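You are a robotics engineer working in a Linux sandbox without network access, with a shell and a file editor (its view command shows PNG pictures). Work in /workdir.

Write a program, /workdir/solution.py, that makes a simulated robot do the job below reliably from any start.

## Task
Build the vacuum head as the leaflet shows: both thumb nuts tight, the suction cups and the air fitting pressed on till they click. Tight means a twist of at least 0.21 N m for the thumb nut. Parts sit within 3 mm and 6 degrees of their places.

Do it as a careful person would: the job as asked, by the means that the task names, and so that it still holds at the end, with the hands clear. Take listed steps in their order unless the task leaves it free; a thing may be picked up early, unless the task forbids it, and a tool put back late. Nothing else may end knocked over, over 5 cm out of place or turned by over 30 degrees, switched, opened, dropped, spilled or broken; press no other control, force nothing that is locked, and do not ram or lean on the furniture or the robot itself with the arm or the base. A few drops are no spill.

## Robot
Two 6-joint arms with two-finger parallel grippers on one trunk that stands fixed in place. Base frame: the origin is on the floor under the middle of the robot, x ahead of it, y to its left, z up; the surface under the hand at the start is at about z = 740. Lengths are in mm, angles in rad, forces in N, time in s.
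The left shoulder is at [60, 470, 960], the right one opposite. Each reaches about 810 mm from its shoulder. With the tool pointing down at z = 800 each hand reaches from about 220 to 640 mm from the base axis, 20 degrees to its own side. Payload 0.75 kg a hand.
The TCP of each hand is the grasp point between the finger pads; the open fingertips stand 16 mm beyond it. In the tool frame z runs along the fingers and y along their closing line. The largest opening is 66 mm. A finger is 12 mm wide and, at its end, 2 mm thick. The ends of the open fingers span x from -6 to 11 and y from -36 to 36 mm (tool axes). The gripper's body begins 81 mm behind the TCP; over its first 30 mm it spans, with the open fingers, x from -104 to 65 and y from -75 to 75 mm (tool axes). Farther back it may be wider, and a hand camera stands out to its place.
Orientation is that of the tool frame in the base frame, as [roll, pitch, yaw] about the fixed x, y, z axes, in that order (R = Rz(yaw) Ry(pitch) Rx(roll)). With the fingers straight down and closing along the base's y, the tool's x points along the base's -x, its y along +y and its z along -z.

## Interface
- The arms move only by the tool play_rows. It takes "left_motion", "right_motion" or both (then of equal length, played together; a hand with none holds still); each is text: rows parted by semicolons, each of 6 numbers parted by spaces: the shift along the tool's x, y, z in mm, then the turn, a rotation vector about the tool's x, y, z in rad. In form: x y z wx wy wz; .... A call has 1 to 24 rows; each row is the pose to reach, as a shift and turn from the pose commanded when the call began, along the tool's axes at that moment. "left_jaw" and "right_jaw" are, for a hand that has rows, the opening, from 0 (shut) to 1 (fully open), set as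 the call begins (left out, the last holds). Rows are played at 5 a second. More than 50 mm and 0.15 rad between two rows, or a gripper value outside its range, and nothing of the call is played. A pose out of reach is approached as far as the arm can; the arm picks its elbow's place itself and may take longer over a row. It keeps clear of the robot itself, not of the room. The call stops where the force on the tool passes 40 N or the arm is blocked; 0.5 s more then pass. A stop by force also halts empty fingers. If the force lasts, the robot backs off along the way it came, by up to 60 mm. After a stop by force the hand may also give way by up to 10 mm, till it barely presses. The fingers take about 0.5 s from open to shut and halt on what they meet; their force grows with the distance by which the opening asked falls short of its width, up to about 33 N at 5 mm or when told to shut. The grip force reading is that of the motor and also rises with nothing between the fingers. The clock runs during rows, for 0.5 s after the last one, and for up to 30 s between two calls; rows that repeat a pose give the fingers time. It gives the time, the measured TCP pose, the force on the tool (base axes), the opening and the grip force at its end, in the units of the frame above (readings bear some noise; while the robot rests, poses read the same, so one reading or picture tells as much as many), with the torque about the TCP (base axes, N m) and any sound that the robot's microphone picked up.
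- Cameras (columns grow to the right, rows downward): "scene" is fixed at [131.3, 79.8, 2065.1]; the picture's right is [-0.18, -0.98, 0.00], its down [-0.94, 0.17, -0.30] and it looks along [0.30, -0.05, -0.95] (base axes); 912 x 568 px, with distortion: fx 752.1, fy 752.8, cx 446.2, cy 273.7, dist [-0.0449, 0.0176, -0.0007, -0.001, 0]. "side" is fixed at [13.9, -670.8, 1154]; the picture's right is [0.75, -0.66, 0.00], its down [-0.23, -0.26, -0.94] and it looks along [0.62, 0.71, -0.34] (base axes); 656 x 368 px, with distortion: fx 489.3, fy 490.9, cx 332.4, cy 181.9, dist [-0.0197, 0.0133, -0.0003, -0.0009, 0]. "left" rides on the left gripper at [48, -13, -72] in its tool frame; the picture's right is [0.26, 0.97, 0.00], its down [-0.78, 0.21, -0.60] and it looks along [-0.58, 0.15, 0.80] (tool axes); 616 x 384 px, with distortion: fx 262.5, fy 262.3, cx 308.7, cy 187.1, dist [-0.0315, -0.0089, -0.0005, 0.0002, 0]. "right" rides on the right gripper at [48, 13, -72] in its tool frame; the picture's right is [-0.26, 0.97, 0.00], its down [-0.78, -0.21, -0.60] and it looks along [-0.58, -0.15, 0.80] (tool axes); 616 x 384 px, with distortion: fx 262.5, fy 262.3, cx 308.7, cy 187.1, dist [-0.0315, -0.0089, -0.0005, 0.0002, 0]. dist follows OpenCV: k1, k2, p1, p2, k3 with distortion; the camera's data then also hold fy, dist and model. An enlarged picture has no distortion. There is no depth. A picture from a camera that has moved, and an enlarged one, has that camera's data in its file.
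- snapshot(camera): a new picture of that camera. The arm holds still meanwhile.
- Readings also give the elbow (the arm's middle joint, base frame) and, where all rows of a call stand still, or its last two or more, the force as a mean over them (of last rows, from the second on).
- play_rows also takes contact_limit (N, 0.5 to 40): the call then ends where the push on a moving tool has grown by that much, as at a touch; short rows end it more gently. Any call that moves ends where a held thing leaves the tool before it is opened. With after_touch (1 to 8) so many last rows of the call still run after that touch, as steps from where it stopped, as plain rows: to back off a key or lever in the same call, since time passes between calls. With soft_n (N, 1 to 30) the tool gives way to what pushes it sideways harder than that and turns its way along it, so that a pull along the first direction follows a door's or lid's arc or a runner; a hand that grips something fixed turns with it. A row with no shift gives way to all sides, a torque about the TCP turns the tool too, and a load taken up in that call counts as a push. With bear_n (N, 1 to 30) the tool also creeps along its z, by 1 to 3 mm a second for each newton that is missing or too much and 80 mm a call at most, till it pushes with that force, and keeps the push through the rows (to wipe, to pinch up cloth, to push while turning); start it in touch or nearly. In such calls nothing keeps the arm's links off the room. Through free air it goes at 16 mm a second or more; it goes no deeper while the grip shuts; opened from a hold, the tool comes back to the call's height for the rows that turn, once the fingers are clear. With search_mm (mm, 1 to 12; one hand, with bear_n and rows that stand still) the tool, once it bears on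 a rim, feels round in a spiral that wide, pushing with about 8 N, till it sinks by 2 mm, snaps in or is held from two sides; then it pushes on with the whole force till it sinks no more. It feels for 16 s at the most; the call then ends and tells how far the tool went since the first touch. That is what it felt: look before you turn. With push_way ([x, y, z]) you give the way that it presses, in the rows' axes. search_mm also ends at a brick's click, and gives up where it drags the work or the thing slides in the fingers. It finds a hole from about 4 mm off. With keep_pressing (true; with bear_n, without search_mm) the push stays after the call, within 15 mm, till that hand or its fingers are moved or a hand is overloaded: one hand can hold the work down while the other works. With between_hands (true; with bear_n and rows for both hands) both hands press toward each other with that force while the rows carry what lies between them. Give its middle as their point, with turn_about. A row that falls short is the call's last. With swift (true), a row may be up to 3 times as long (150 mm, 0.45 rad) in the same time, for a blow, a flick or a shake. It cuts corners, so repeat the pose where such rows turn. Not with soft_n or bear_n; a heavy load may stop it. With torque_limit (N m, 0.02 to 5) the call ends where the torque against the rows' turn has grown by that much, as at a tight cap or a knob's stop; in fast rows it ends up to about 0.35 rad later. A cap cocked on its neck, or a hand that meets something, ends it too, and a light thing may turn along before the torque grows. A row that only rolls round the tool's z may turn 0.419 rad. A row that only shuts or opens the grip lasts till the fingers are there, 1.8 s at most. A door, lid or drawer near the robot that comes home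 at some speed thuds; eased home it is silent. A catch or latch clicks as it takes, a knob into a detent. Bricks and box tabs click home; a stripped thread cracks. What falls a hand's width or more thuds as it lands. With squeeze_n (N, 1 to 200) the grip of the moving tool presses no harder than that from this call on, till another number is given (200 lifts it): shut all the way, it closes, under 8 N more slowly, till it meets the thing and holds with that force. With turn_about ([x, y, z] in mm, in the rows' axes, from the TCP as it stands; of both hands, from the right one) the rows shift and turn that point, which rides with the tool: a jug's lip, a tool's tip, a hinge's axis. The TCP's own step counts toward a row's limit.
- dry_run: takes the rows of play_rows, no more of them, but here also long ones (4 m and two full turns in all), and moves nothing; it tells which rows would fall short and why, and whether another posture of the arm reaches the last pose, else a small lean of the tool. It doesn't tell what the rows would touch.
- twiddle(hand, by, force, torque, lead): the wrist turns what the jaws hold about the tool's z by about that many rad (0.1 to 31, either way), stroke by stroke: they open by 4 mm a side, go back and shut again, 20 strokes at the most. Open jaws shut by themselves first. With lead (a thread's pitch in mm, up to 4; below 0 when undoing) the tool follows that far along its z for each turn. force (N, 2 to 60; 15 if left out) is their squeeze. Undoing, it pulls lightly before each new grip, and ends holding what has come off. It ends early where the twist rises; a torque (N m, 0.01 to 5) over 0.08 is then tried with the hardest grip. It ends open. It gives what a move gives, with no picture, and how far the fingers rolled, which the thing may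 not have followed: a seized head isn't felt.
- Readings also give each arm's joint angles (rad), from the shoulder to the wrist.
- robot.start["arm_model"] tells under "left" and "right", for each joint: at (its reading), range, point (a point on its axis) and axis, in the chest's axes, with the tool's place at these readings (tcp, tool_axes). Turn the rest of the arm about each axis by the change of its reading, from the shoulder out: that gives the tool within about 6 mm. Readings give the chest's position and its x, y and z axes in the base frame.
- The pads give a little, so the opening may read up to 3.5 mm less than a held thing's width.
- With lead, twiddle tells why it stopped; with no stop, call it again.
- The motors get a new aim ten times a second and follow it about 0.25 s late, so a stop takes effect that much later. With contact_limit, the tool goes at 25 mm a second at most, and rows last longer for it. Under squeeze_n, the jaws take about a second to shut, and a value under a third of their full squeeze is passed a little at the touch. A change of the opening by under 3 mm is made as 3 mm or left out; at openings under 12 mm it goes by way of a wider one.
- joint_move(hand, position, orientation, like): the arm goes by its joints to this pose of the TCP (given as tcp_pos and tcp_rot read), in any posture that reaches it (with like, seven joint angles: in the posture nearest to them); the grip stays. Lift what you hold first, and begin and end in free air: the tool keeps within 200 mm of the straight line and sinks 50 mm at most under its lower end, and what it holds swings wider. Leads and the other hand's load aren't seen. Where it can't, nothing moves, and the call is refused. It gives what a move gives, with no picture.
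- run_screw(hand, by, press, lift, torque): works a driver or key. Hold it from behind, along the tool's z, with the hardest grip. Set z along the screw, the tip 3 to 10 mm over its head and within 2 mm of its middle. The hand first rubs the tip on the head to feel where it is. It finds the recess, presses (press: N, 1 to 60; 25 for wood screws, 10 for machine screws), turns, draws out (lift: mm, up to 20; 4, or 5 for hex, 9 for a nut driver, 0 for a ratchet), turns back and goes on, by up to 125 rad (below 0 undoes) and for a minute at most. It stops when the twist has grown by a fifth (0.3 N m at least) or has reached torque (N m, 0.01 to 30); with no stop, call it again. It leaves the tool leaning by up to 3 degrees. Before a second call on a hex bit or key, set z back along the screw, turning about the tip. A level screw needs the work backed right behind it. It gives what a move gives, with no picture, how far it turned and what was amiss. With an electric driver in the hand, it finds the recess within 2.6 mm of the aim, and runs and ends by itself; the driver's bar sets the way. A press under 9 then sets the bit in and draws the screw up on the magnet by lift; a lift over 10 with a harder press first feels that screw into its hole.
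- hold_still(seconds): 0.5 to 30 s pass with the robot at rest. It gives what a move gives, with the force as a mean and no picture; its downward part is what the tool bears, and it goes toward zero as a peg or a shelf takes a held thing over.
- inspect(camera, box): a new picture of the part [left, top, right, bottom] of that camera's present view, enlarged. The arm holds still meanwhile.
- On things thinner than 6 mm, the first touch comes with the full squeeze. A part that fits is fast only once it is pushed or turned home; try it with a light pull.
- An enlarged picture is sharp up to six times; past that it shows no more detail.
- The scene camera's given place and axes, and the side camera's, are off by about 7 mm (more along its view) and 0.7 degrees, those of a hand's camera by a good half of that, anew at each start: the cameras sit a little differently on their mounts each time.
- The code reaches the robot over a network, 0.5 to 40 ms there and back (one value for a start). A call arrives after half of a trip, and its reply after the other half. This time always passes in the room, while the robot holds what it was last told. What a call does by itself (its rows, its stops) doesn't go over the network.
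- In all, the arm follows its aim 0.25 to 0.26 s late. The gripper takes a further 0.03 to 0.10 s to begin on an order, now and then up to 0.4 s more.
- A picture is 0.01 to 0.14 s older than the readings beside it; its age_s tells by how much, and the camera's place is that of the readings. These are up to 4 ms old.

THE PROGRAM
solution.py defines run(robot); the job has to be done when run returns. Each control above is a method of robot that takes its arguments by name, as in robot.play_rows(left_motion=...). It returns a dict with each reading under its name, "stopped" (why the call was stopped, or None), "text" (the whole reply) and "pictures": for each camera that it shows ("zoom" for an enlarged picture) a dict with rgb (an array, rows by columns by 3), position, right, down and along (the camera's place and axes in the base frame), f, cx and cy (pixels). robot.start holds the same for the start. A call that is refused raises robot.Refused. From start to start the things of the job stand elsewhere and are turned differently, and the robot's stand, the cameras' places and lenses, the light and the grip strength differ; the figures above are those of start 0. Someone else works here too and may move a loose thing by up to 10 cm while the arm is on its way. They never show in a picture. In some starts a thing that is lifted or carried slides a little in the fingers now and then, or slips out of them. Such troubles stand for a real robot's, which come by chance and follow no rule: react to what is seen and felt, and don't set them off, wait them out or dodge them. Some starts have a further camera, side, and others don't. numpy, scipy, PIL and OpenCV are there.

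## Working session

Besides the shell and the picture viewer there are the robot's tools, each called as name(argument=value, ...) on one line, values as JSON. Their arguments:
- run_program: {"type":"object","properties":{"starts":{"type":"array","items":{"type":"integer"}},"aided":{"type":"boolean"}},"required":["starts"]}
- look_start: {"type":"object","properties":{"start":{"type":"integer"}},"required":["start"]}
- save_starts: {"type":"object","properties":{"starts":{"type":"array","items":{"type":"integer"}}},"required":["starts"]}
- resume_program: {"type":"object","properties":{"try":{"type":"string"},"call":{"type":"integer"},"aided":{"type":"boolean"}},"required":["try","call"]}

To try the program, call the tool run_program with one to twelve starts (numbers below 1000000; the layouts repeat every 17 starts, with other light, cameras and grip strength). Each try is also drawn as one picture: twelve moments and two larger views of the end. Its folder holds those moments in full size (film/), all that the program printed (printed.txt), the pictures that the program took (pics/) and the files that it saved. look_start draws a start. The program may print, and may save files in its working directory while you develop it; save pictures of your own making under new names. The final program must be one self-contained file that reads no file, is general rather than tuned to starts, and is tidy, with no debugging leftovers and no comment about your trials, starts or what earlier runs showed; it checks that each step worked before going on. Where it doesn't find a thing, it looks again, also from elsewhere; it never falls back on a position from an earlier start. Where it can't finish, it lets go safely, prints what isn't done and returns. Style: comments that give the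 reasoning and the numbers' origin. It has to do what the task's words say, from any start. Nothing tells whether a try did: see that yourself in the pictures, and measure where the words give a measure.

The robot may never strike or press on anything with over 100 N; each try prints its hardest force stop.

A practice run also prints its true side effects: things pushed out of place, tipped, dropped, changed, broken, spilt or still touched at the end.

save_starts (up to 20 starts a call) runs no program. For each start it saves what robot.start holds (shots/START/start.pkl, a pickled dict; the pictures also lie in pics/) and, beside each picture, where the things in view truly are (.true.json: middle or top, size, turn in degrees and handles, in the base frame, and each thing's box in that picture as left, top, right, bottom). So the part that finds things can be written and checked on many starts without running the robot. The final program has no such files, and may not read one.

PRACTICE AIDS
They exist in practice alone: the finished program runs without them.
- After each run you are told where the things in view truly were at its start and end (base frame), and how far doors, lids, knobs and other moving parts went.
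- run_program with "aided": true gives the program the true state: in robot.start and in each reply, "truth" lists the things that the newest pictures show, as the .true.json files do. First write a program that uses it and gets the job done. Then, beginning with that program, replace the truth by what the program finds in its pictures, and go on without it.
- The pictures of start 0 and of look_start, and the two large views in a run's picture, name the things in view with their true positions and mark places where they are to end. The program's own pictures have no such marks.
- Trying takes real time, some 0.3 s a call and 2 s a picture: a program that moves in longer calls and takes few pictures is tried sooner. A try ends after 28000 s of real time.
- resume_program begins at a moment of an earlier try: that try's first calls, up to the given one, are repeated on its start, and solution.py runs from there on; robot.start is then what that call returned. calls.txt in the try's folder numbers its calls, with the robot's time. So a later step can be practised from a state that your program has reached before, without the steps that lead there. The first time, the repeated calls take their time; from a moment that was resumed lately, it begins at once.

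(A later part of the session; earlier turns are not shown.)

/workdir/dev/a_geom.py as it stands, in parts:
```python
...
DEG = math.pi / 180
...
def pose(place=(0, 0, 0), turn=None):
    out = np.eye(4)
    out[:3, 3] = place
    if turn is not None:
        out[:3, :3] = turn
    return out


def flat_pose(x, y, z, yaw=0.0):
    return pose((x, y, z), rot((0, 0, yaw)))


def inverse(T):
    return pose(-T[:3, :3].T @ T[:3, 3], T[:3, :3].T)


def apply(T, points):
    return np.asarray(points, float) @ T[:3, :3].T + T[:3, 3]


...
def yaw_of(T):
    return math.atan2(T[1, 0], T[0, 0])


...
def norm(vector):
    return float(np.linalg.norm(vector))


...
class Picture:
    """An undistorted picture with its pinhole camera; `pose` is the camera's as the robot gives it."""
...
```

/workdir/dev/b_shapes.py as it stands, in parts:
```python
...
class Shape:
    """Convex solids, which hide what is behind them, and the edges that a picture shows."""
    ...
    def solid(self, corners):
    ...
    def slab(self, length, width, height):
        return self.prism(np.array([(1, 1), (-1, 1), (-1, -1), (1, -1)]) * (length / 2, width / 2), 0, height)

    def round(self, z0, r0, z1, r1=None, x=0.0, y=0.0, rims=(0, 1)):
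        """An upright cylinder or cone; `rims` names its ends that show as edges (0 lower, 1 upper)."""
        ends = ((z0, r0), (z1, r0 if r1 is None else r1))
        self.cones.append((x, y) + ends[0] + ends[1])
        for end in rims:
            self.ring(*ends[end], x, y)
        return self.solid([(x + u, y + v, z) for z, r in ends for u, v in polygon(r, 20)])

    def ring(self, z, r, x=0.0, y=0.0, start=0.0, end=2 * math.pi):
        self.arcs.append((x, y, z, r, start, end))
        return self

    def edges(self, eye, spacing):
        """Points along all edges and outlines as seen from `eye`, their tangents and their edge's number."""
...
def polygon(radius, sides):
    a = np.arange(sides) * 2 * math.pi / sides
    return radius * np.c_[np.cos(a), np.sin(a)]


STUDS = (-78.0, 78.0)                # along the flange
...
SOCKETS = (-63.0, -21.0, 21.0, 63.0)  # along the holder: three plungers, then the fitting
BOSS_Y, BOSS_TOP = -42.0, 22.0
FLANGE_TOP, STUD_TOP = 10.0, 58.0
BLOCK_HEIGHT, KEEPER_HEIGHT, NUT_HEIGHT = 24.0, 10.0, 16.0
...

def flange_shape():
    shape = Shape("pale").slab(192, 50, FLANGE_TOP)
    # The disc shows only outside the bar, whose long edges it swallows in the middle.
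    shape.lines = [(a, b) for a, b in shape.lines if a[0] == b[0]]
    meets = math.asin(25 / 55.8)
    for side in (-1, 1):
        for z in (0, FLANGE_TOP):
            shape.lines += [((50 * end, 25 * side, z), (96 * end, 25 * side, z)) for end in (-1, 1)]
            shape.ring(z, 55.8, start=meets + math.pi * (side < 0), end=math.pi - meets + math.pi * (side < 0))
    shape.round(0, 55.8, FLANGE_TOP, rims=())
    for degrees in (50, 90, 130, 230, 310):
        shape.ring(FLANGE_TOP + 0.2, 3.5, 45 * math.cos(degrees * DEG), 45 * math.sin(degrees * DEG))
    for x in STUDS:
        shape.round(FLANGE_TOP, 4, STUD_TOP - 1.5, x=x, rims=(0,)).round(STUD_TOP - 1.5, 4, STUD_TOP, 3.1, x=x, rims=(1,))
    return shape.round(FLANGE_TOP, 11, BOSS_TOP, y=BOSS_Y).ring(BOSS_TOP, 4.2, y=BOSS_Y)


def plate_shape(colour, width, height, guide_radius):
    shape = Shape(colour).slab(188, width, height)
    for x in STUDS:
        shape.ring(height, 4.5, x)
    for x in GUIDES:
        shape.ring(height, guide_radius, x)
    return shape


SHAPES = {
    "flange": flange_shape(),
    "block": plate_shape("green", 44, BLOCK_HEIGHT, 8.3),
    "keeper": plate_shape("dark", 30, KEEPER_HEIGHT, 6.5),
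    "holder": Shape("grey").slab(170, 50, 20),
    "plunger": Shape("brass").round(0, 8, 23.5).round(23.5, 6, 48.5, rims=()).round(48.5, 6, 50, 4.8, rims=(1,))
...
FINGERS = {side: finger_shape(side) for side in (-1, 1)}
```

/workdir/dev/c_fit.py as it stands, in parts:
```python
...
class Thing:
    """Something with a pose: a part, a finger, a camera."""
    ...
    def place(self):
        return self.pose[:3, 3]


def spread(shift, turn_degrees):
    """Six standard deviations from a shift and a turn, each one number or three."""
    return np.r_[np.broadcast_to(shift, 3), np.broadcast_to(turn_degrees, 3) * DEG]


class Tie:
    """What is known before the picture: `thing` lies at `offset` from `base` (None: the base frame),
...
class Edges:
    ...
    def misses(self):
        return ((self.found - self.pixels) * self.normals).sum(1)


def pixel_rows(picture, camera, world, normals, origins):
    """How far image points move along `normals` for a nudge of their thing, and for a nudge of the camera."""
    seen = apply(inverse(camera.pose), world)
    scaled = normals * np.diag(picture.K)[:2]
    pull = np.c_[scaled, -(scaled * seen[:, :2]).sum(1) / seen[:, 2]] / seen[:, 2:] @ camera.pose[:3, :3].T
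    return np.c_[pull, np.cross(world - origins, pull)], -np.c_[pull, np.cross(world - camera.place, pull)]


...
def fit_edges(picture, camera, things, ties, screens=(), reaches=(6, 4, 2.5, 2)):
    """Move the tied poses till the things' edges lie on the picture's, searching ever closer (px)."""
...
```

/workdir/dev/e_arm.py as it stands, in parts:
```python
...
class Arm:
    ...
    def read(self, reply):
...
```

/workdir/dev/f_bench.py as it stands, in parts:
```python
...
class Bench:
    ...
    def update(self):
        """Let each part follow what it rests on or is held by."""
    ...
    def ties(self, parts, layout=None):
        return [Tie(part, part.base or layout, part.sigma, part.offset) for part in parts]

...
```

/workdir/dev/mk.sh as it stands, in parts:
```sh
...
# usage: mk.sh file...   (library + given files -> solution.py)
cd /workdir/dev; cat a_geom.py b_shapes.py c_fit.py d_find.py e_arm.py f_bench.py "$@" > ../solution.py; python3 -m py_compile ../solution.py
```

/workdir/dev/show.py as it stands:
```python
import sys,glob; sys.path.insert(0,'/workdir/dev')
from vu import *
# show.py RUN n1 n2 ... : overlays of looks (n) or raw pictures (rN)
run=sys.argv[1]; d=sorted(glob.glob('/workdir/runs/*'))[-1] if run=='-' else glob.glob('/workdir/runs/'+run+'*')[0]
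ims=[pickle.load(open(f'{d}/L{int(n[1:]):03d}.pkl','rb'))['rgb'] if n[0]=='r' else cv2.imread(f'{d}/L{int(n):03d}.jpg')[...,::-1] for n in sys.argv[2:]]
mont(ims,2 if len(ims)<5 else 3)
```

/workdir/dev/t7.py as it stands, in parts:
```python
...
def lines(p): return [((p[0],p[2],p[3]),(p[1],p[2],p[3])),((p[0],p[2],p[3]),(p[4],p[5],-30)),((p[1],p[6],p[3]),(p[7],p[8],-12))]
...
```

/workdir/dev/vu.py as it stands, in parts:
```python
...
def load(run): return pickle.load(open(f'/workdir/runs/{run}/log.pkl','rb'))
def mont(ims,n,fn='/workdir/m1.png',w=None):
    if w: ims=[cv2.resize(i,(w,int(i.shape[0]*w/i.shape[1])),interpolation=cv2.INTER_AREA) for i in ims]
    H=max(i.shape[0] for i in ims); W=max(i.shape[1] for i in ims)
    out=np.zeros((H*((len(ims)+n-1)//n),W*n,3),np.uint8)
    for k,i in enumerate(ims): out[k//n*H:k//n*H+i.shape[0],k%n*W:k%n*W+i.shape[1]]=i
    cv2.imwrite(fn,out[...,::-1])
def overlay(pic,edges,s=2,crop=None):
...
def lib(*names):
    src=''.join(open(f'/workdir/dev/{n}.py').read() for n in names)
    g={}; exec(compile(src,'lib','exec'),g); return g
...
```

View /workdir/m1.png

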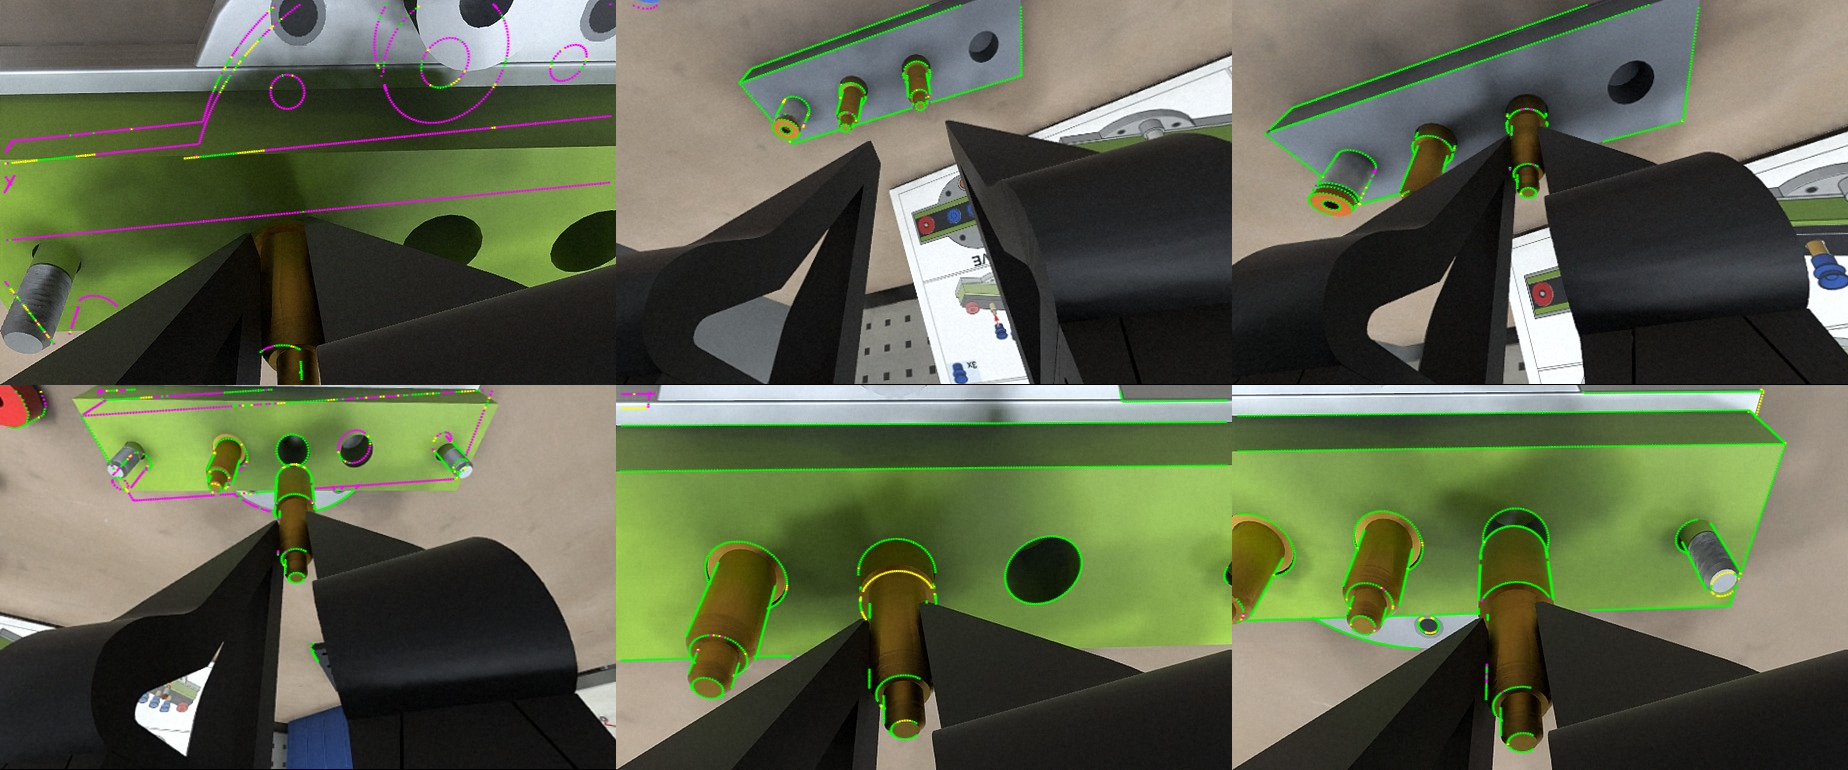

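```bash
cd /workdir; sed -i 's/FLANGE_TOP, STUD_TOP = 10.0, 58.0/FLANGE_TOP, STUD_TOP = 12.0, 58.0/; s/BOSS_Y, BOSS_TOP = -42.0, 22.0/BOSS_Y, BOSS_TOP = -42.0, 24.0/' dev/b_shapes.py
cat > dev/refine.py <<'E'
# per-curve residual analysis of the shapes over saved looks
import sys,glob; sys.path.insert(0,'/workdir/dev')
from vu import *; G=lib('a_geom','b_shapes','c_fit','d_find'); globals().update(G)
np.set_printoptions(precision=2,suppress=True,linewidth=200)
def load_look(fn):
    d=pickle.load(open(fn,'rb')); K=d['K']
    pic=Picture(dict(rgb=d['rgb'],f=K[0,0],fy=K[1,1],cx=K[0,2],cy=K[1,2],right=[1,0,0],down=[0,1,0],along=[0,0,1],position=[0,0,0]))
    return d,pic
def refit(d,pic):
    cam=Thing('cam',d['tool']@d['mount']); th=[]; ties=[Tie(cam,None,spread(3,.5))]
    fing=[Thing('finger',d['tool']@pose((0,s*(d['width']/2+.3),0)),FINGERS[s]) for s in(-1,1)]
    ties+=[Tie(f,cam,spread(.01,.001)) for f in fing]
    byk={}
    for k,T,sup,n,base in d['parts']:
        t=Thing(k,T.copy()); t.base=base; th.append(t); byk[k]=t
        if base=='flange' and abs(T[2,3]-750)<1 : t.pose[2,3]+=2
    for t in th:
        if t.base is None: ties.append(Tie(t,None,spread((2,2,.02),(.01,.01,2)),flat_pose(*t.place[:2],740,yaw_of(t.pose))))
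        elif t.base=='hand': ties.append(Tie(t,cam,spread(2,2)))
        else:
            o=inverse(byk[t.base].pose)@t.pose; z={'plunger':4,'fitting':8}[t.kind] if t.base=='holder' else {'block':12,'plunger':12,'keeper':36,'cup':62}.get(t.kind)
            ties.append(Tie(t,byk[t.base],spread((.4,.4,.05 if z else 2),(.3,.3,.3)),flat_pose(o[0,3],o[1,3],z or o[2,3],yaw_of(o))))
    e=fit_edges(pic,cam,th,ties,fing,reaches=(10,8,6,5,5,4)); return cam,th,e
if __name__=='__main__':
    acc={}
    for fn in sorted(sum([glob.glob(f'/workdir/runs/{r}*/L*.pkl') for r in sys.argv[2:]],[])):
        d,pic=load_look(fn); cam,th,e=refit(d,pic)
        if e is None: continue
        m=e.misses()
        for i,t in enumerate(th):
            if t.support<.55 or t.kind not in sys.argv[1].split(','): continue
            mine=(e.owner==i)&(e.trust>.5)&(e.depth<200)
            if not mine.any(): continue
            own,_=pixel_rows(pic,cam,e.world[mine],e.normals[mine],t.place); pull=own[:,:3]@t.pose[:3,:3]
            S=t.shape; nl=len(S.lines); total=t.shape.edges(apply(inverse(t.pose),cam.place),5)[2].max()+1; na=len(S.arcs)
            for c,p,g,mm in zip(e.curve[mine]%1000,e.points[mine],pull,m[mine]):
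                if c<nl:
                    a,b=np.array(S.lines[c],float); n=np.cross(b-a,[0,0,1])
                    if norm(n)<1e-6: continue
                    n/=norm(n); n*=np.sign(n@(a+b)); key=(t.kind,'line',round(abs(n@a),1),a[2])
                elif c>=total-na:
                    x,y,z,r,_,_=S.arcs[c-(total-na)]; n=np.r_[p[0]-x,p[1]-y,0]/r; key=(t.kind,'arc',round(abs(x),1),round(y,1),z,r)
                else:
                    x,y,z0,r0,z1,r1=min(S.cones,key=lambda k:abs(math.hypot(p[0]-k[0],p[1]-k[1])-np.interp(p[2],[k[2],k[4]],[k[3],k[5]]))+9*(not k[2]<=p[2]<=k[4]))
                    n=np.r_[p[0]-x,p[1]-y,0]; n/=norm(n); key=(t.kind,'side',abs(x),y,z0,r0)
                acc.setdefault(key,[]).append([g@n,g[2],g[0]*(np.sign(p[0]) if t.shape.radius>20 else 0),g[1]*(t.shape.radius>20),mm])
    for k in sorted(acc):
        A=np.array(acc[k]); 
        if len(A)<30: continue
        cols=[0,1] if k[1]=='line' else [0] if k[1]=='side' else [0,1,2,3] if SHAPES[k[0]].radius>20 and k[-1]<20 else [0,1]
        w=np.ones(len(A))
        for _ in range(10):
            a=A[:,cols]; x=np.linalg.solve(a.T@(a*w[:,None])+np.eye(len(cols))*8,a.T@(w*A[:,4])); r=A[:,4]-a@x; w=1/(1+(r/.8)**2)**2
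        print(*k,'n',len(A),'dr,dz,dx,dy',x,'inl %.2f'%(abs(r)<1).mean())
E
python3 dev/refine.py flange,block,keeper,plunger,nut,cup,fitting,holder 012 013 015
python3 - <<'E'
import sys; sys.path.insert(0,'/workdir/dev')
from refine import *
ims=[]
for r,n,box in(('013',4,(200,40,420,177)),('013',12,(60,0,360,187)),('015',32,(400,80,616,215)),('015',23,(10,90,230,227))):
    d,pic=load_look(glob.glob(f'/workdir/runs/{r}*/L{n:03d}.pkl')[0]); cam,th,e=refit(d,pic); ims.append(cv2.resize(overlay(pic,e,3,box),(640,400)))
mont(ims,2)
E
```

```text
block arc 0.0 0.0 24.0 8.3 n 2453 dr,dz,dx,dy [-0.04 -0.03  0.01  0.02] inl 0.98
block arc 32.0 0.0 24.0 8.3 n 3416 dr,dz,dx,dy [-0.03 -0.02 -0.01  0.01] inl 0.99
block arc 78.0 0.0 24.0 4.5 n 570 dr,dz,dx,dy [-0.1   0.04 -0.14 -0.02] inl 0.98
block line 22.0 0.0 n 1081 dr,dz,dx,dy [-0.01 -0.04] inl 1.00
block line 22.0 24.0 n 9503 dr,dz,dx,dy [ 0.01 -0.  ] inl 0.99
block line 94.0 0.0 n 39 dr,dz,dx,dy [0.09 0.02] inl 0.97
block line 94.0 24.0 n 946 dr,dz,dx,dy [-0.    0.03] inl 0.98
cup arc 0.0 0.0 0 8 n 53 dr,dz,dx,dy [ 0.02 -0.03] inl 1.00
cup arc 0.0 0.0 13.3 11 n 68 dr,dz,dx,dy [-0.03 -0.01] inl 1.00
cup arc 0.0 0.0 23 11 n 157 dr,dz,dx,dy [ 0.01 -0.04] inl 1.00
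fitting arc 0.0 0.0 12.0 8 n 110 dr,dz,dx,dy [ 0.04 -0.06] inl 0.90
fitting arc 0.0 0.0 32 8 n 79 dr,dz,dx,dy [-0.01 -0.  ] inl 0.92
fitting arc 0.0 0.0 33.5 7.5 n 66 dr,dz,dx,dy [-0.09  0.31] inl 0.95
fitting arc 0.0 0.0 37 3 n 92 dr,dz,dx,dy [-0.15 -0.02] inl 1.00
fitting arc 0.0 0.0 37 7.5 n 188 dr,dz,dx,dy [-0.   -0.03] inl 0.99
fitting side 0.0 0.0 12.0 8 n 147 dr,dz,dx,dy [0.06] inl 0.68
flange arc 0.0 -42.0 12.0 11 n 981 dr,dz,dx,dy [-0.32  0.44  0.64  0.37] inl 0.81
flange arc 0.0 -42.0 24.0 4.2 n 856 dr,dz,dx,dy [0.09 0.34 0.02 0.03] inl 0.72
flange arc 0.0 -42.0 24.0 11 n 1246 dr,dz,dx,dy [0.04 0.47 0.05 0.07] inl 0.67
flange arc 0.0 0.0 0 55.8 n 1109 dr,dz,dx,dy [0.14 0.04] inl 0.81
flange arc 0.0 0.0 12.0 55.8 n 3359 dr,dz,dx,dy [-0.15  0.02] inl 0.93
flange arc 0.0 45.0 12.2 3.5 n 214 dr,dz,dx,dy [ 0.05  0.   -0.14  0.78] inl 0.99
flange arc 28.9 -34.5 12.2 3.5 n 822 dr,dz,dx,dy [ 0.09  0.7   0.15 -0.24] inl 0.61
flange arc 28.9 34.5 12.2 3.5 n 306 dr,dz,dx,dy [-0.07 -0.02  0.34  0.32] inl 0.88
flange arc 78.0 0.0 12.0 4 n 220 dr,dz,dx,dy [-0.22  0.68  0.34  0.07] inl 0.99
flange arc 78.0 0.0 58.0 3.1 n 384 dr,dz,dx,dy [-0.1   0.01  0.14  0.02] inl 0.79
flange line 25.0 0.0 n 752 dr,dz,dx,dy [0.1  0.16] inl 0.77
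flange line 25.0 12.0 n 1433 dr,dz,dx,dy [0.09 0.07] inl 0.91
flange line 96.0 0.0 n 116 dr,dz,dx,dy [-1.64  0.3 ] inl 0.98
flange line 96.0 12.0 n 688 dr,dz,dx,dy [-0.08  0.1 ] inl 0.94
flange side 0.0 -42.0 12.0 11 n 264 dr,dz,dx,dy [-0.02] inl 0.85
flange side 0.0 0.0 0 55.8 n 106 dr,dz,dx,dy [-0.2] inl 0.87
flange side 78.0 0.0 12.0 4 n 1467 dr,dz,dx,dy [-0.05] inl 0.98
flange side 78.0 0.0 56.5 4 n 37 dr,dz,dx,dy [-0.1] inl 0.95
holder line 25.0 0.0 n 847 dr,dz,dx,dy [-0.03 -0.  ] inl 1.00
holder line 25.0 20.0 n 1531 dr,dz,dx,dy [-0.01 -0.08] inl 0.99
holder line 85.0 20.0 n 442 dr,dz,dx,dy [0.   0.03] inl 0.98
keeper arc 32.0 0.0 10.0 6.5 n 100 dr,dz,dx,dy [-0.09  0.06 -0.06 -0.1 ] inl 0.96
keeper arc 78.0 0.0 10.0 4.5 n 72 dr,dz,dx,dy [-0.09 -0.    0.01 -0.02] inl 1.00
keeper line 15.0 0.0 n 287 dr,dz,dx,dy [0.01 0.04] inl 1.00
keeper line 15.0 10.0 n 363 dr,dz,dx,dy [ 0.04 -0.03] inl 1.00
keeper line 94.0 10.0 n 65 dr,dz,dx,dy [ 0.04 -0.07] inl 1.00
nut arc 0.0 0.0 16.0 4.4 n 113 dr,dz,dx,dy [-0.24  0.01] inl 1.00
nut line 13.5 2.0 n 257 dr,dz,dx,dy [-0.38 -0.2 ] inl 0.45
nut line 13.5 16.0 n 414 dr,dz,dx,dy [ 0.05 -0.02] inl 0.97
nut side 0.0 0.0 2 13.7 n 95 dr,dz,dx,dy [0.02] inl 0.82
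plunger arc 0.0 0.0 0 8 n 256 dr,dz,dx,dy [0.05 0.34] inl 0.95
plunger arc 0.0 0.0 23.5 8 n 770 dr,dz,dx,dy [ 0.01 -0.1 ] inl 0.95
plunger arc 0.0 0.0 50 4.8 n 807 dr,dz,dx,dy [0.   0.05] inl 0.82
plunger arc 0.0 0.0 58.0 2.4 n 607 dr,dz,dx,dy [-0.02  0.  ] inl 0.88
plunger side 0.0 0.0 0 8 n 472 dr,dz,dx,dy [-0.01] inl 0.94
plunger side 0.0 0.0 23.5 6 n 1619 dr,dz,dx,dy [-0.02] inl 0.94
plunger side 0.0 0.0 48.5 6 n 35 dr,dz,dx,dy [-0.08] inl 0.89
plunger side 0.0 0.0 50 3.5 n 434 dr,dz,dx,dy [0.] inl 0.94
plunger side 0.0 0.0 56.5 3.5 n 94 dr,dz,dx,dy [-0.04] inl 0.98
```

View /workdir/m1.png

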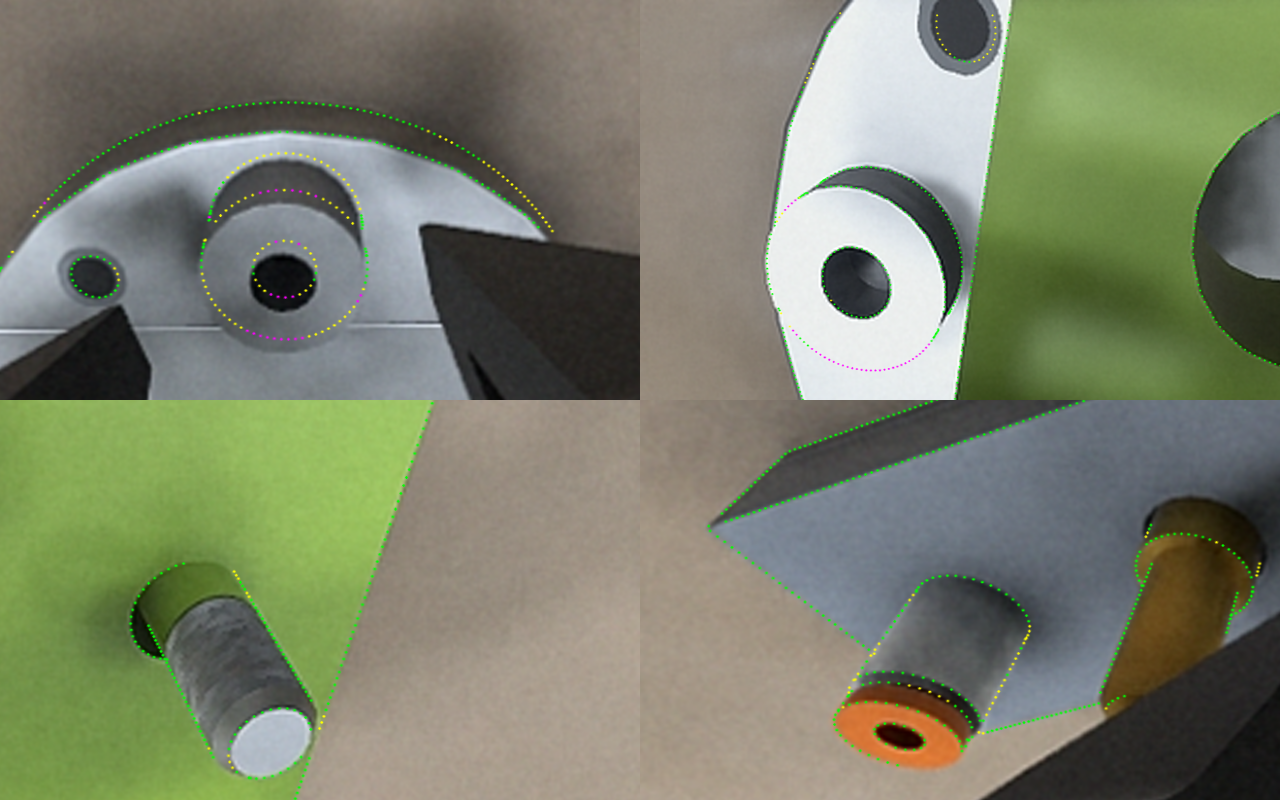

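```bash
cd /workdir; python3 - <<'E'
s=open('dev/b_shapes.py').read()
a=s.index('def flange_shape'); b=s.index('def plate_shape')
s=s[:a]+'''def flange_shape():
    """A bar across a 24-sided disc; of each, only the edges outside the other show."""
    shape, disc = Shape("pale").slab(192, 50, FLANGE_TOP), polygon(56, 24)
    shape.solid([(x, y, z) for x, y in disc for z in (0, FLANGE_TOP)])
    shape.lines = [(a, b) for a, b in shape.lines if a[0] == b[0]]
    side = np.vstack([(96, 25), (50, 25), disc[2:11], (-50, 25), (-96, 25)])
    for a, b in zip(side, side[1:]):
        shape.lines += [((*a * sign, z), (*b * sign, z)) for z in (0, FLANGE_TOP) for sign in (-1, 1)]
    for degrees in (50, 90, 130, 230, 310):
        shape.ring(FLANGE_TOP + 0.3, 3.4, 46 * math.cos(degrees * DEG), 46 * math.sin(degrees * DEG))
    for x in STUDS:
        shape.round(FLANGE_TOP, 4, STUD_TOP - 2.5, x=x, rims=(0,)).round(STUD_TOP - 2.5, 4, STUD_TOP, 3.0, x=x, rims=(1,))
    return shape.round(FLANGE_TOP, 11, BOSS_TOP, y=BOSS_Y).ring(BOSS_TOP, 4.3, y=BOSS_Y)


'''+s[b:]
s=s.replace("BOSS_Y, BOSS_TOP = -42.0, 24.0","BOSS_Y, BOSS_TOP = -41.0, 26.0")
open('dev/b_shapes.py','w').write(s)
E
python3 dev/refine.py flange 012 013 015 | grep -v line
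```

```text
flange arc 0.0 -41.0 12.0 11 n 977 dr,dz,dx,dy [ 0.02  0.4   0.05 -0.09] inl 0.98
flange arc 0.0 -41.0 26.0 4.3 n 900 dr,dz,dx,dy [ 0.03  0.19 -0.01 -0.03] inl 0.99
flange arc 0.0 -41.0 26.0 11 n 1346 dr,dz,dx,dy [ 0.11  0.09 -0.03  0.01] inl 0.88
flange arc 0.0 46.0 12.3 3.4 n 214 dr,dz,dx,dy [ 0.1  -0.17 -0.01 -0.1 ] inl 0.99
flange arc 29.6 -35.2 12.3 3.4 n 813 dr,dz,dx,dy [ 0.16  0.27 -0.3   0.34] inl 0.71
flange arc 29.6 35.2 12.3 3.4 n 299 dr,dz,dx,dy [ 0.03  0.03 -0.16 -0.29] inl 0.85
flange arc 78.0 0.0 12.0 4 n 220 dr,dz,dx,dy [-0.22  0.69  0.31  0.07] inl 0.99
flange arc 78.0 0.0 58.0 3.0 n 385 dr,dz,dx,dy [-0.01 -0.02  0.13  0.05] inl 0.74
flange side 0.0 -41.0 12.0 11 n 324 dr,dz,dx,dy [0.04] inl 0.86
flange side 78.0 0.0 12.0 4 n 1417 dr,dz,dx,dy [-0.05] inl 0.98
flange side 78.0 0.0 55.5 4 n 104 dr,dz,dx,dy [-0.02] inl 0.70
```

```bash
cd /workdir; sed -i 's/shape.ring(FLANGE_TOP + 0.3, 3.4, 46 \* math.cos(degrees \* DEG), 46 \* math.sin(degrees \* DEG))/shape.ring(FLANGE_TOP + 0.4, 3.5, 45.6 * math.cos(degrees * DEG), 45.6 * math.sin(degrees * DEG))/' dev/b_shapes.py; python3 dev/show.py - 9 11 12 13
```

```text
(no output)
```

View /workdir/m1.png

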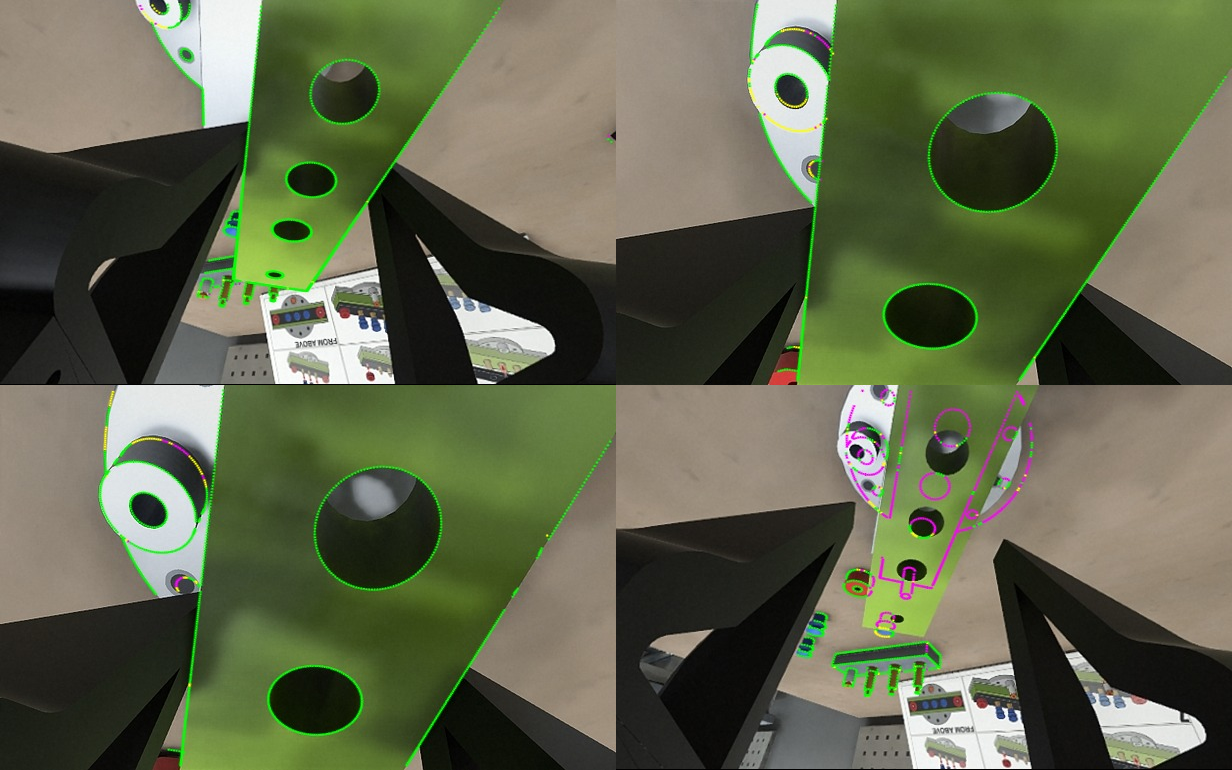

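```bash
cd /workdir && ls dev && wc -l dev/*.py && cat dev/mk.sh && cat dev/a_geom.py dev/b_shapes.py
```

```text
a_geom.py
an1.py
b_shapes.py
c_fit.py
d_find.py
dbg.py
e_arm.py
exp0.py
f_bench.py
g_hand.py
h_site.py
i_fit.py
kin0.py
mk.sh
mounts.pkl
refine.py
show.py
t1.py
t10.py
t2.py
t3.py
t4.py
t5.py
t6.py
t7.py
t8.py
t9.py
views.pkl
vu.py
x1.py
  104 dev/a_geom.py
    9 dev/an1.py
  149 dev/b_shapes.py
  153 dev/c_fit.py
  140 dev/d_find.py
   33 dev/dbg.py
  229 dev/e_arm.py
   33 dev/exp0.py
  161 dev/f_bench.py
  150 dev/g_hand.py
   47 dev/h_site.py
   64 dev/i_fit.py
   30 dev/kin0.py
   54 dev/refine.py
    6 dev/show.py
   14 dev/t1.py
   24 dev/t10.py
   18 dev/t2.py
   22 dev/t3.py
   15 dev/t4.py
   21 dev/t5.py
   26 dev/t6.py
   42 dev/t7.py
   15 dev/t8.py
   11 dev/t9.py
   44 dev/vu.py
   24 dev/x1.py
 1638 total
#!/bin/bash
# usage: mk.sh file...   (library + given files -> solution.py)
cd /workdir/dev; cat a_geom.py b_shapes.py c_fit.py d_find.py e_arm.py f_bench.py "$@" > ../solution.py; python3 -m py_compile ../solution.py
import math

import cv2
import numpy as np
from scipy.ndimage import gaussian_filter1d
from scipy.spatial import ConvexHull, cKDTree
from scipy.spatial.transform import Rotation

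# ---------------------------------------------------------------- geometry
# Poses are 4x4 matrices, lengths mm, angles rad unless a name says degrees.

TABLE_Z = 740.0
DEG = math.pi / 180
UP = np.array([0.0, 0.0, 1.0])


def rot(vector):
    return cv2.Rodrigues(np.asarray(vector, float))[0]


def rot_vector(matrix):
    return Rotation.from_matrix(matrix).as_rotvec()


def pose(place=(0, 0, 0), turn=None):
    out = np.eye(4)
    out[:3, 3] = place
    if turn is not None:
        out[:3, :3] = turn
    return out


def flat_pose(x, y, z, yaw=0.0):
    return pose((x, y, z), rot((0, 0, yaw)))


def inverse(T):
    return pose(-T[:3, :3].T @ T[:3, 3], T[:3, :3].T)


def apply(T, points):
    return np.asarray(points, float) @ T[:3, :3].T + T[:3, 3]


def difference(A, B):
    """Shift and rotation vector, in base axes, that take pose B to pose A."""
    return np.r_[A[:3, 3] - B[:3, 3], rot_vector(A[:3, :3] @ B[:3, :3].T)]


def nudged(T, step):
    """T shifted by step[:3] and turned about its own origin by step[3:] (base axes)."""
    return pose(T[:3, 3] + step[:3], rot(step[3:]) @ T[:3, :3])


def shifted(T, x=0.0, y=0.0, z=0.0):
    return pose(T[:3, 3] + (x, y, z), T[:3, :3])


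def yaw_of(T):
    return math.atan2(T[1, 0], T[0, 0])


def tilt_of(T):
    return math.acos(min(1.0, max(-1.0, T[2, 2])))


def wrap(angle, period=2 * math.pi):
    return (angle + period / 2) % period - period / 2


def norm(vector):
    return float(np.linalg.norm(vector))


def skew(v):
    return np.array([[0, -v[2], v[1]], [v[2], 0, -v[0]], [-v[1], v[0], 0]])


class Picture:
    """An undistorted picture with its pinhole camera; `pose` is the camera's as the robot gives it."""

    def __init__(self, data):
        rgb = np.ascontiguousarray(data["rgb"])
        self.K = np.array([[data["f"], 0, data["cx"]], [0, data.get("fy", data["f"]), data["cy"]], [0, 0, 1.0]])
        if data.get("dist") is not None:
            size = rgb.shape[1::-1]
            maps = cv2.initUndistortRectifyMap(self.K, np.asarray(data["dist"], float), None, self.K, size, cv2.CV_32FC1)
            rgb = cv2.remap(rgb, *maps, cv2.INTER_CUBIC, borderMode=cv2.BORDER_REPLICATE)
        self.rgb = rgb.astype(np.float32)
        self.height, self.width = rgb.shape[:2]
        self.f = float(data["f"])
        axes = np.array([data["right"], data["down"], data["along"]], float).T
        self.pose = pose(data["position"], Rotation.from_matrix(axes).as_matrix())

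    def project(self, in_camera):
        depth = np.maximum(in_camera[..., 2:], 1.0)
        return in_camera[..., :2] / depth * np.diag(self.K)[:2] + self.K[:2, 2]

    def rays(self, pixels):
        flat = (np.asarray(pixels, float) - self.K[:2, 2]) / np.diag(self.K)[:2]
        return np.concatenate([flat, np.ones(flat.shape[:-1] + (1,))], -1)

    def inside(self, pixels, margin=0):
        return ((pixels >= margin) & (pixels <= (self.width - 1 - margin, self.height - 1 - margin))).all(-1)


# ---------------------------------------------------------------- shapes
# Each shape has its origin in the middle of its foot, x along its length, z up.
# The dimensions are measured on enlarged pictures of the parts.

class Shape:
    """Convex solids, which hide what is behind them, and the edges that a picture shows."""

    def __init__(self, colour=None):
        self.colour = colour
        self.solids, self.lines, self.arcs, self.cones = [], [], [], []

    def solid(self, corners):
        corners = np.asarray(corners, float)
        self.solids.append((corners, np.unique(ConvexHull(corners).equations.round(5), axis=0)))
        everything = np.vstack([c for c, _ in self.solids])
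        self.low, self.high = everything.min(0), everything.max(0)
        self.middle = (self.low + self.high) / 2
        self.radius = float(np.hypot(*everything[:, :2].T).max())
        return self

    def prism(self, outline, z0, z1, upright_edges=True):
        for (x, y), (u, v) in zip(outline, np.roll(outline, 1, 0)):
            self.lines += [((x, y, z), (u, v, z)) for z in (z0, z1)]
            if upright_edges:
                self.lines.append(((x, y, z0), (x, y, z1)))
        return self.solid([(x, y, z) for x, y in outline for z in (z0, z1)])

    def slab(self, length, width, height):
        return self.prism(np.array([(1, 1), (-1, 1), (-1, -1), (1, -1)]) * (length / 2, width / 2), 0, height)

    def round(self, z0, r0, z1, r1=None, x=0.0, y=0.0, rims=(0, 1)):
        """An upright cylinder or cone; `rims` names its ends that show as edges (0 lower, 1 upper)."""
        ends = ((z0, r0), (z1, r0 if r1 is None else r1))
        self.cones.append((x, y) + ends[0] + ends[1])
        for end in rims:
            self.ring(*ends[end], x, y)
        return self.solid([(x + u, y + v, z) for z, r in ends for u, v in polygon(r, 20)])

    def ring(self, z, r, x=0.0, y=0.0, start=0.0, end=2 * math.pi):
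        self.arcs.append((x, y, z, r, start, end))
        return self

    def edges(self, eye, spacing):
        """Points along all edges and outlines as seen from `eye`, their tangents and their edge's number."""
        lines = list(self.lines)
        for x, y, z0, r0, z1, r1 in self.cones:
            cosine = (r0 + (r1 - r0) / (z1 - z0) * (eye[2] - z0)) / max(math.hypot(eye[0] - x, eye[1] - y), 1e-6)
            if abs(cosine) < 1:
                for side in (-1, 1):
                    a = math.atan2(eye[1] - y, eye[0] - x) + side * math.acos(cosine)
                    lines.append([(x + r * math.cos(a), y + r * math.sin(a), z) for z, r in ((z0, r0), (z1, r1))])
        curves = []
        for a, b in np.array(lines, float).reshape(-1, 2, 3):
            count = max(1, round(norm(b - a) / spacing))
            curves.append((a + np.outer((np.arange(count) + 0.5) / count, b - a), np.tile((b - a) / norm(b - a), (count, 1))))
        for x, y, z, r, start, end in self.arcs:
            count = max(6, round(r * (end - start) / spacing))
            a = start + (np.arange(count) + 0.5) / count * (end - start)
            curves.append((np.c_[x + r * np.cos(a), y + r * np.sin(a), 0 * a + z], np.c_[-np.sin(a), np.cos(a), 0 * a]))
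        numbers = np.concatenate([np.full(len(p), i) for i, (p, _) in enumerate(curves)])
        return np.vstack([p for p, _ in curves]), np.vstack([t for _, t in curves]), numbers

    def hides(self, points, eye, grow):
        """Which points lie behind or inside the shape, grown by `grow`, as seen from `eye`."""
        hidden = np.zeros(len(points), bool)
        sight = eye - points
        along = np.clip(((self.middle - points) * sight).sum(1) / (sight ** 2).sum(1), 0, 1)
        near = np.linalg.norm(points + along[:, None] * sight - self.middle, axis=1) < norm(self.high - self.middle) + 2
        for _, planes in self.solids:
            start = points[near] @ planes[:, :3].T + planes[:, 3] - grow
            slope = sight[near] @ planes[:, :3].T + 1e-12
            crossing = -start / slope
            enters = np.where(slope < 0, crossing, 0).max(1, initial=0)
            leaves = np.where(slope > 0, crossing, 1).min(1, initial=1)
            hidden[near] |= enters < leaves
        return hidden


def polygon(radius, sides):
    a = np.arange(sides) * 2 * math.pi / sides
    return radius * np.c_[np.cos(a), np.sin(a)]


STUDS = (-78.0, 78.0)                # along the flange
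GUIDES = (-32.0, 0.0, 32.0)          # the plungers' holes, along the block
SOCKETS = (-63.0, -21.0, 21.0, 63.0)  # along the holder: three plungers, then the fitting
BOSS_Y, BOSS_TOP = -41.0, 26.0
FLANGE_TOP, STUD_TOP = 12.0, 58.0
BLOCK_HEIGHT, KEEPER_HEIGHT, NUT_HEIGHT = 24.0, 10.0, 16.0
PLUNGER_HEIGHT, NIPPLE = 58.0, 8.0
SPIGOT = 12.0                        # the fitting's thin end


def flange_shape():
    """A bar across a 24-sided disc; of each, only the edges outside the other show."""
    shape, disc = Shape("pale").slab(192, 50, FLANGE_TOP), polygon(56, 24)
    shape.solid([(x, y, z) for x, y in disc for z in (0, FLANGE_TOP)])
    shape.lines = [(a, b) for a, b in shape.lines if a[0] == b[0]]
    side = np.vstack([(96, 25), (50, 25), disc[2:11], (-50, 25), (-96, 25)])
    for a, b in zip(side, side[1:]):
        shape.lines += [((*a * sign, z), (*b * sign, z)) for z in (0, FLANGE_TOP) for sign in (-1, 1)]
    for degrees in (50, 90, 130, 230, 310):
        shape.ring(FLANGE_TOP + 0.4, 3.5, 45.6 * math.cos(degrees * DEG), 45.6 * math.sin(degrees * DEG))
    for x in STUDS:
        shape.round(FLANGE_TOP, 4, STUD_TOP - 2.5, x=x, rims=(0,)).round(STUD_TOP - 2.5, 4, STUD_TOP, 3.0, x=x, rims=(1,))
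    return shape.round(FLANGE_TOP, 11, BOSS_TOP, y=BOSS_Y).ring(BOSS_TOP, 4.3, y=BOSS_Y)


def plate_shape(colour, width, height, guide_radius):
    shape = Shape(colour).slab(188, width, height)
    for x in STUDS:
        shape.ring(height, 4.5, x)
    for x in GUIDES:
        shape.ring(height, guide_radius, x)
    return shape


SHAPES = {
    "flange": flange_shape(),
    "block": plate_shape("green", 44, BLOCK_HEIGHT, 8.3),
    "keeper": plate_shape("dark", 30, KEEPER_HEIGHT, 6.5),
    "holder": Shape("grey").slab(170, 50, 20),
    "plunger": Shape("brass").round(0, 8, 23.5).round(23.5, 6, 48.5, rims=()).round(48.5, 6, 50, 4.8, rims=(1,))
    .round(50, 3.5, 56.5, rims=()).round(56.5, 3.5, PLUNGER_HEIGHT, 2.4, rims=(1,)),
    "nut": Shape("red").prism(polygon(14, 12), 2, NUT_HEIGHT, False).round(2, 13.7, NUT_HEIGHT, rims=())
    .ring(NUT_HEIGHT, 4.4),
    "cup": Shape("blue").round(0, 8, 10, rims=(0,)).round(10, 8, 13.3, 11, rims=(1,)).round(13.3, 11, 17, 6.5, rims=())
    .round(17, 6.5, 23, 11, rims=(1,)),
    "fitting": Shape("orange").round(0, 4, SPIGOT, rims=(0,)).round(SPIGOT, 8, 32).round(33.5, 7.5, 37).ring(37, 3),
}


def finger_shape(side):
    """One finger in the tool frame with the jaws shut (side -1 or 1), measured in the hand pictures.
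    Its three straight edges near the tip show where the camera sits on its mount."""
    shape = Shape()
    mirror = np.array([1, side, 1])
    tip = np.array([(0.2, 0, 15.8), (10, 0, 15.8), (0.2, 2, 15.8), (10, 2, 15.8)])
    shape.solid(np.vstack([tip, [(19.6, 4.5, -32), (19.6, 23, -32), (-27, 7.5, -60), (-27, 35, -60)]]) * mirror)
    shape.solid(np.array([(x, y, z) for y in (6, 32) for x, z in
                          ((14, -26), (23, -33), (27, -40), (26, -47), (-5, -75), (-27, -60))]) * mirror)
    shape.lines = [(a * mirror, b * mirror) for a, b in np.array(
        [(tip[0], tip[1]), (tip[0], (-16.3, 4.5, -30)), (tip[3], (15.6, 14.2, -12))])]
    return shape


FINGERS = {side: finger_shape(side) for side in (-1, 1)}
```

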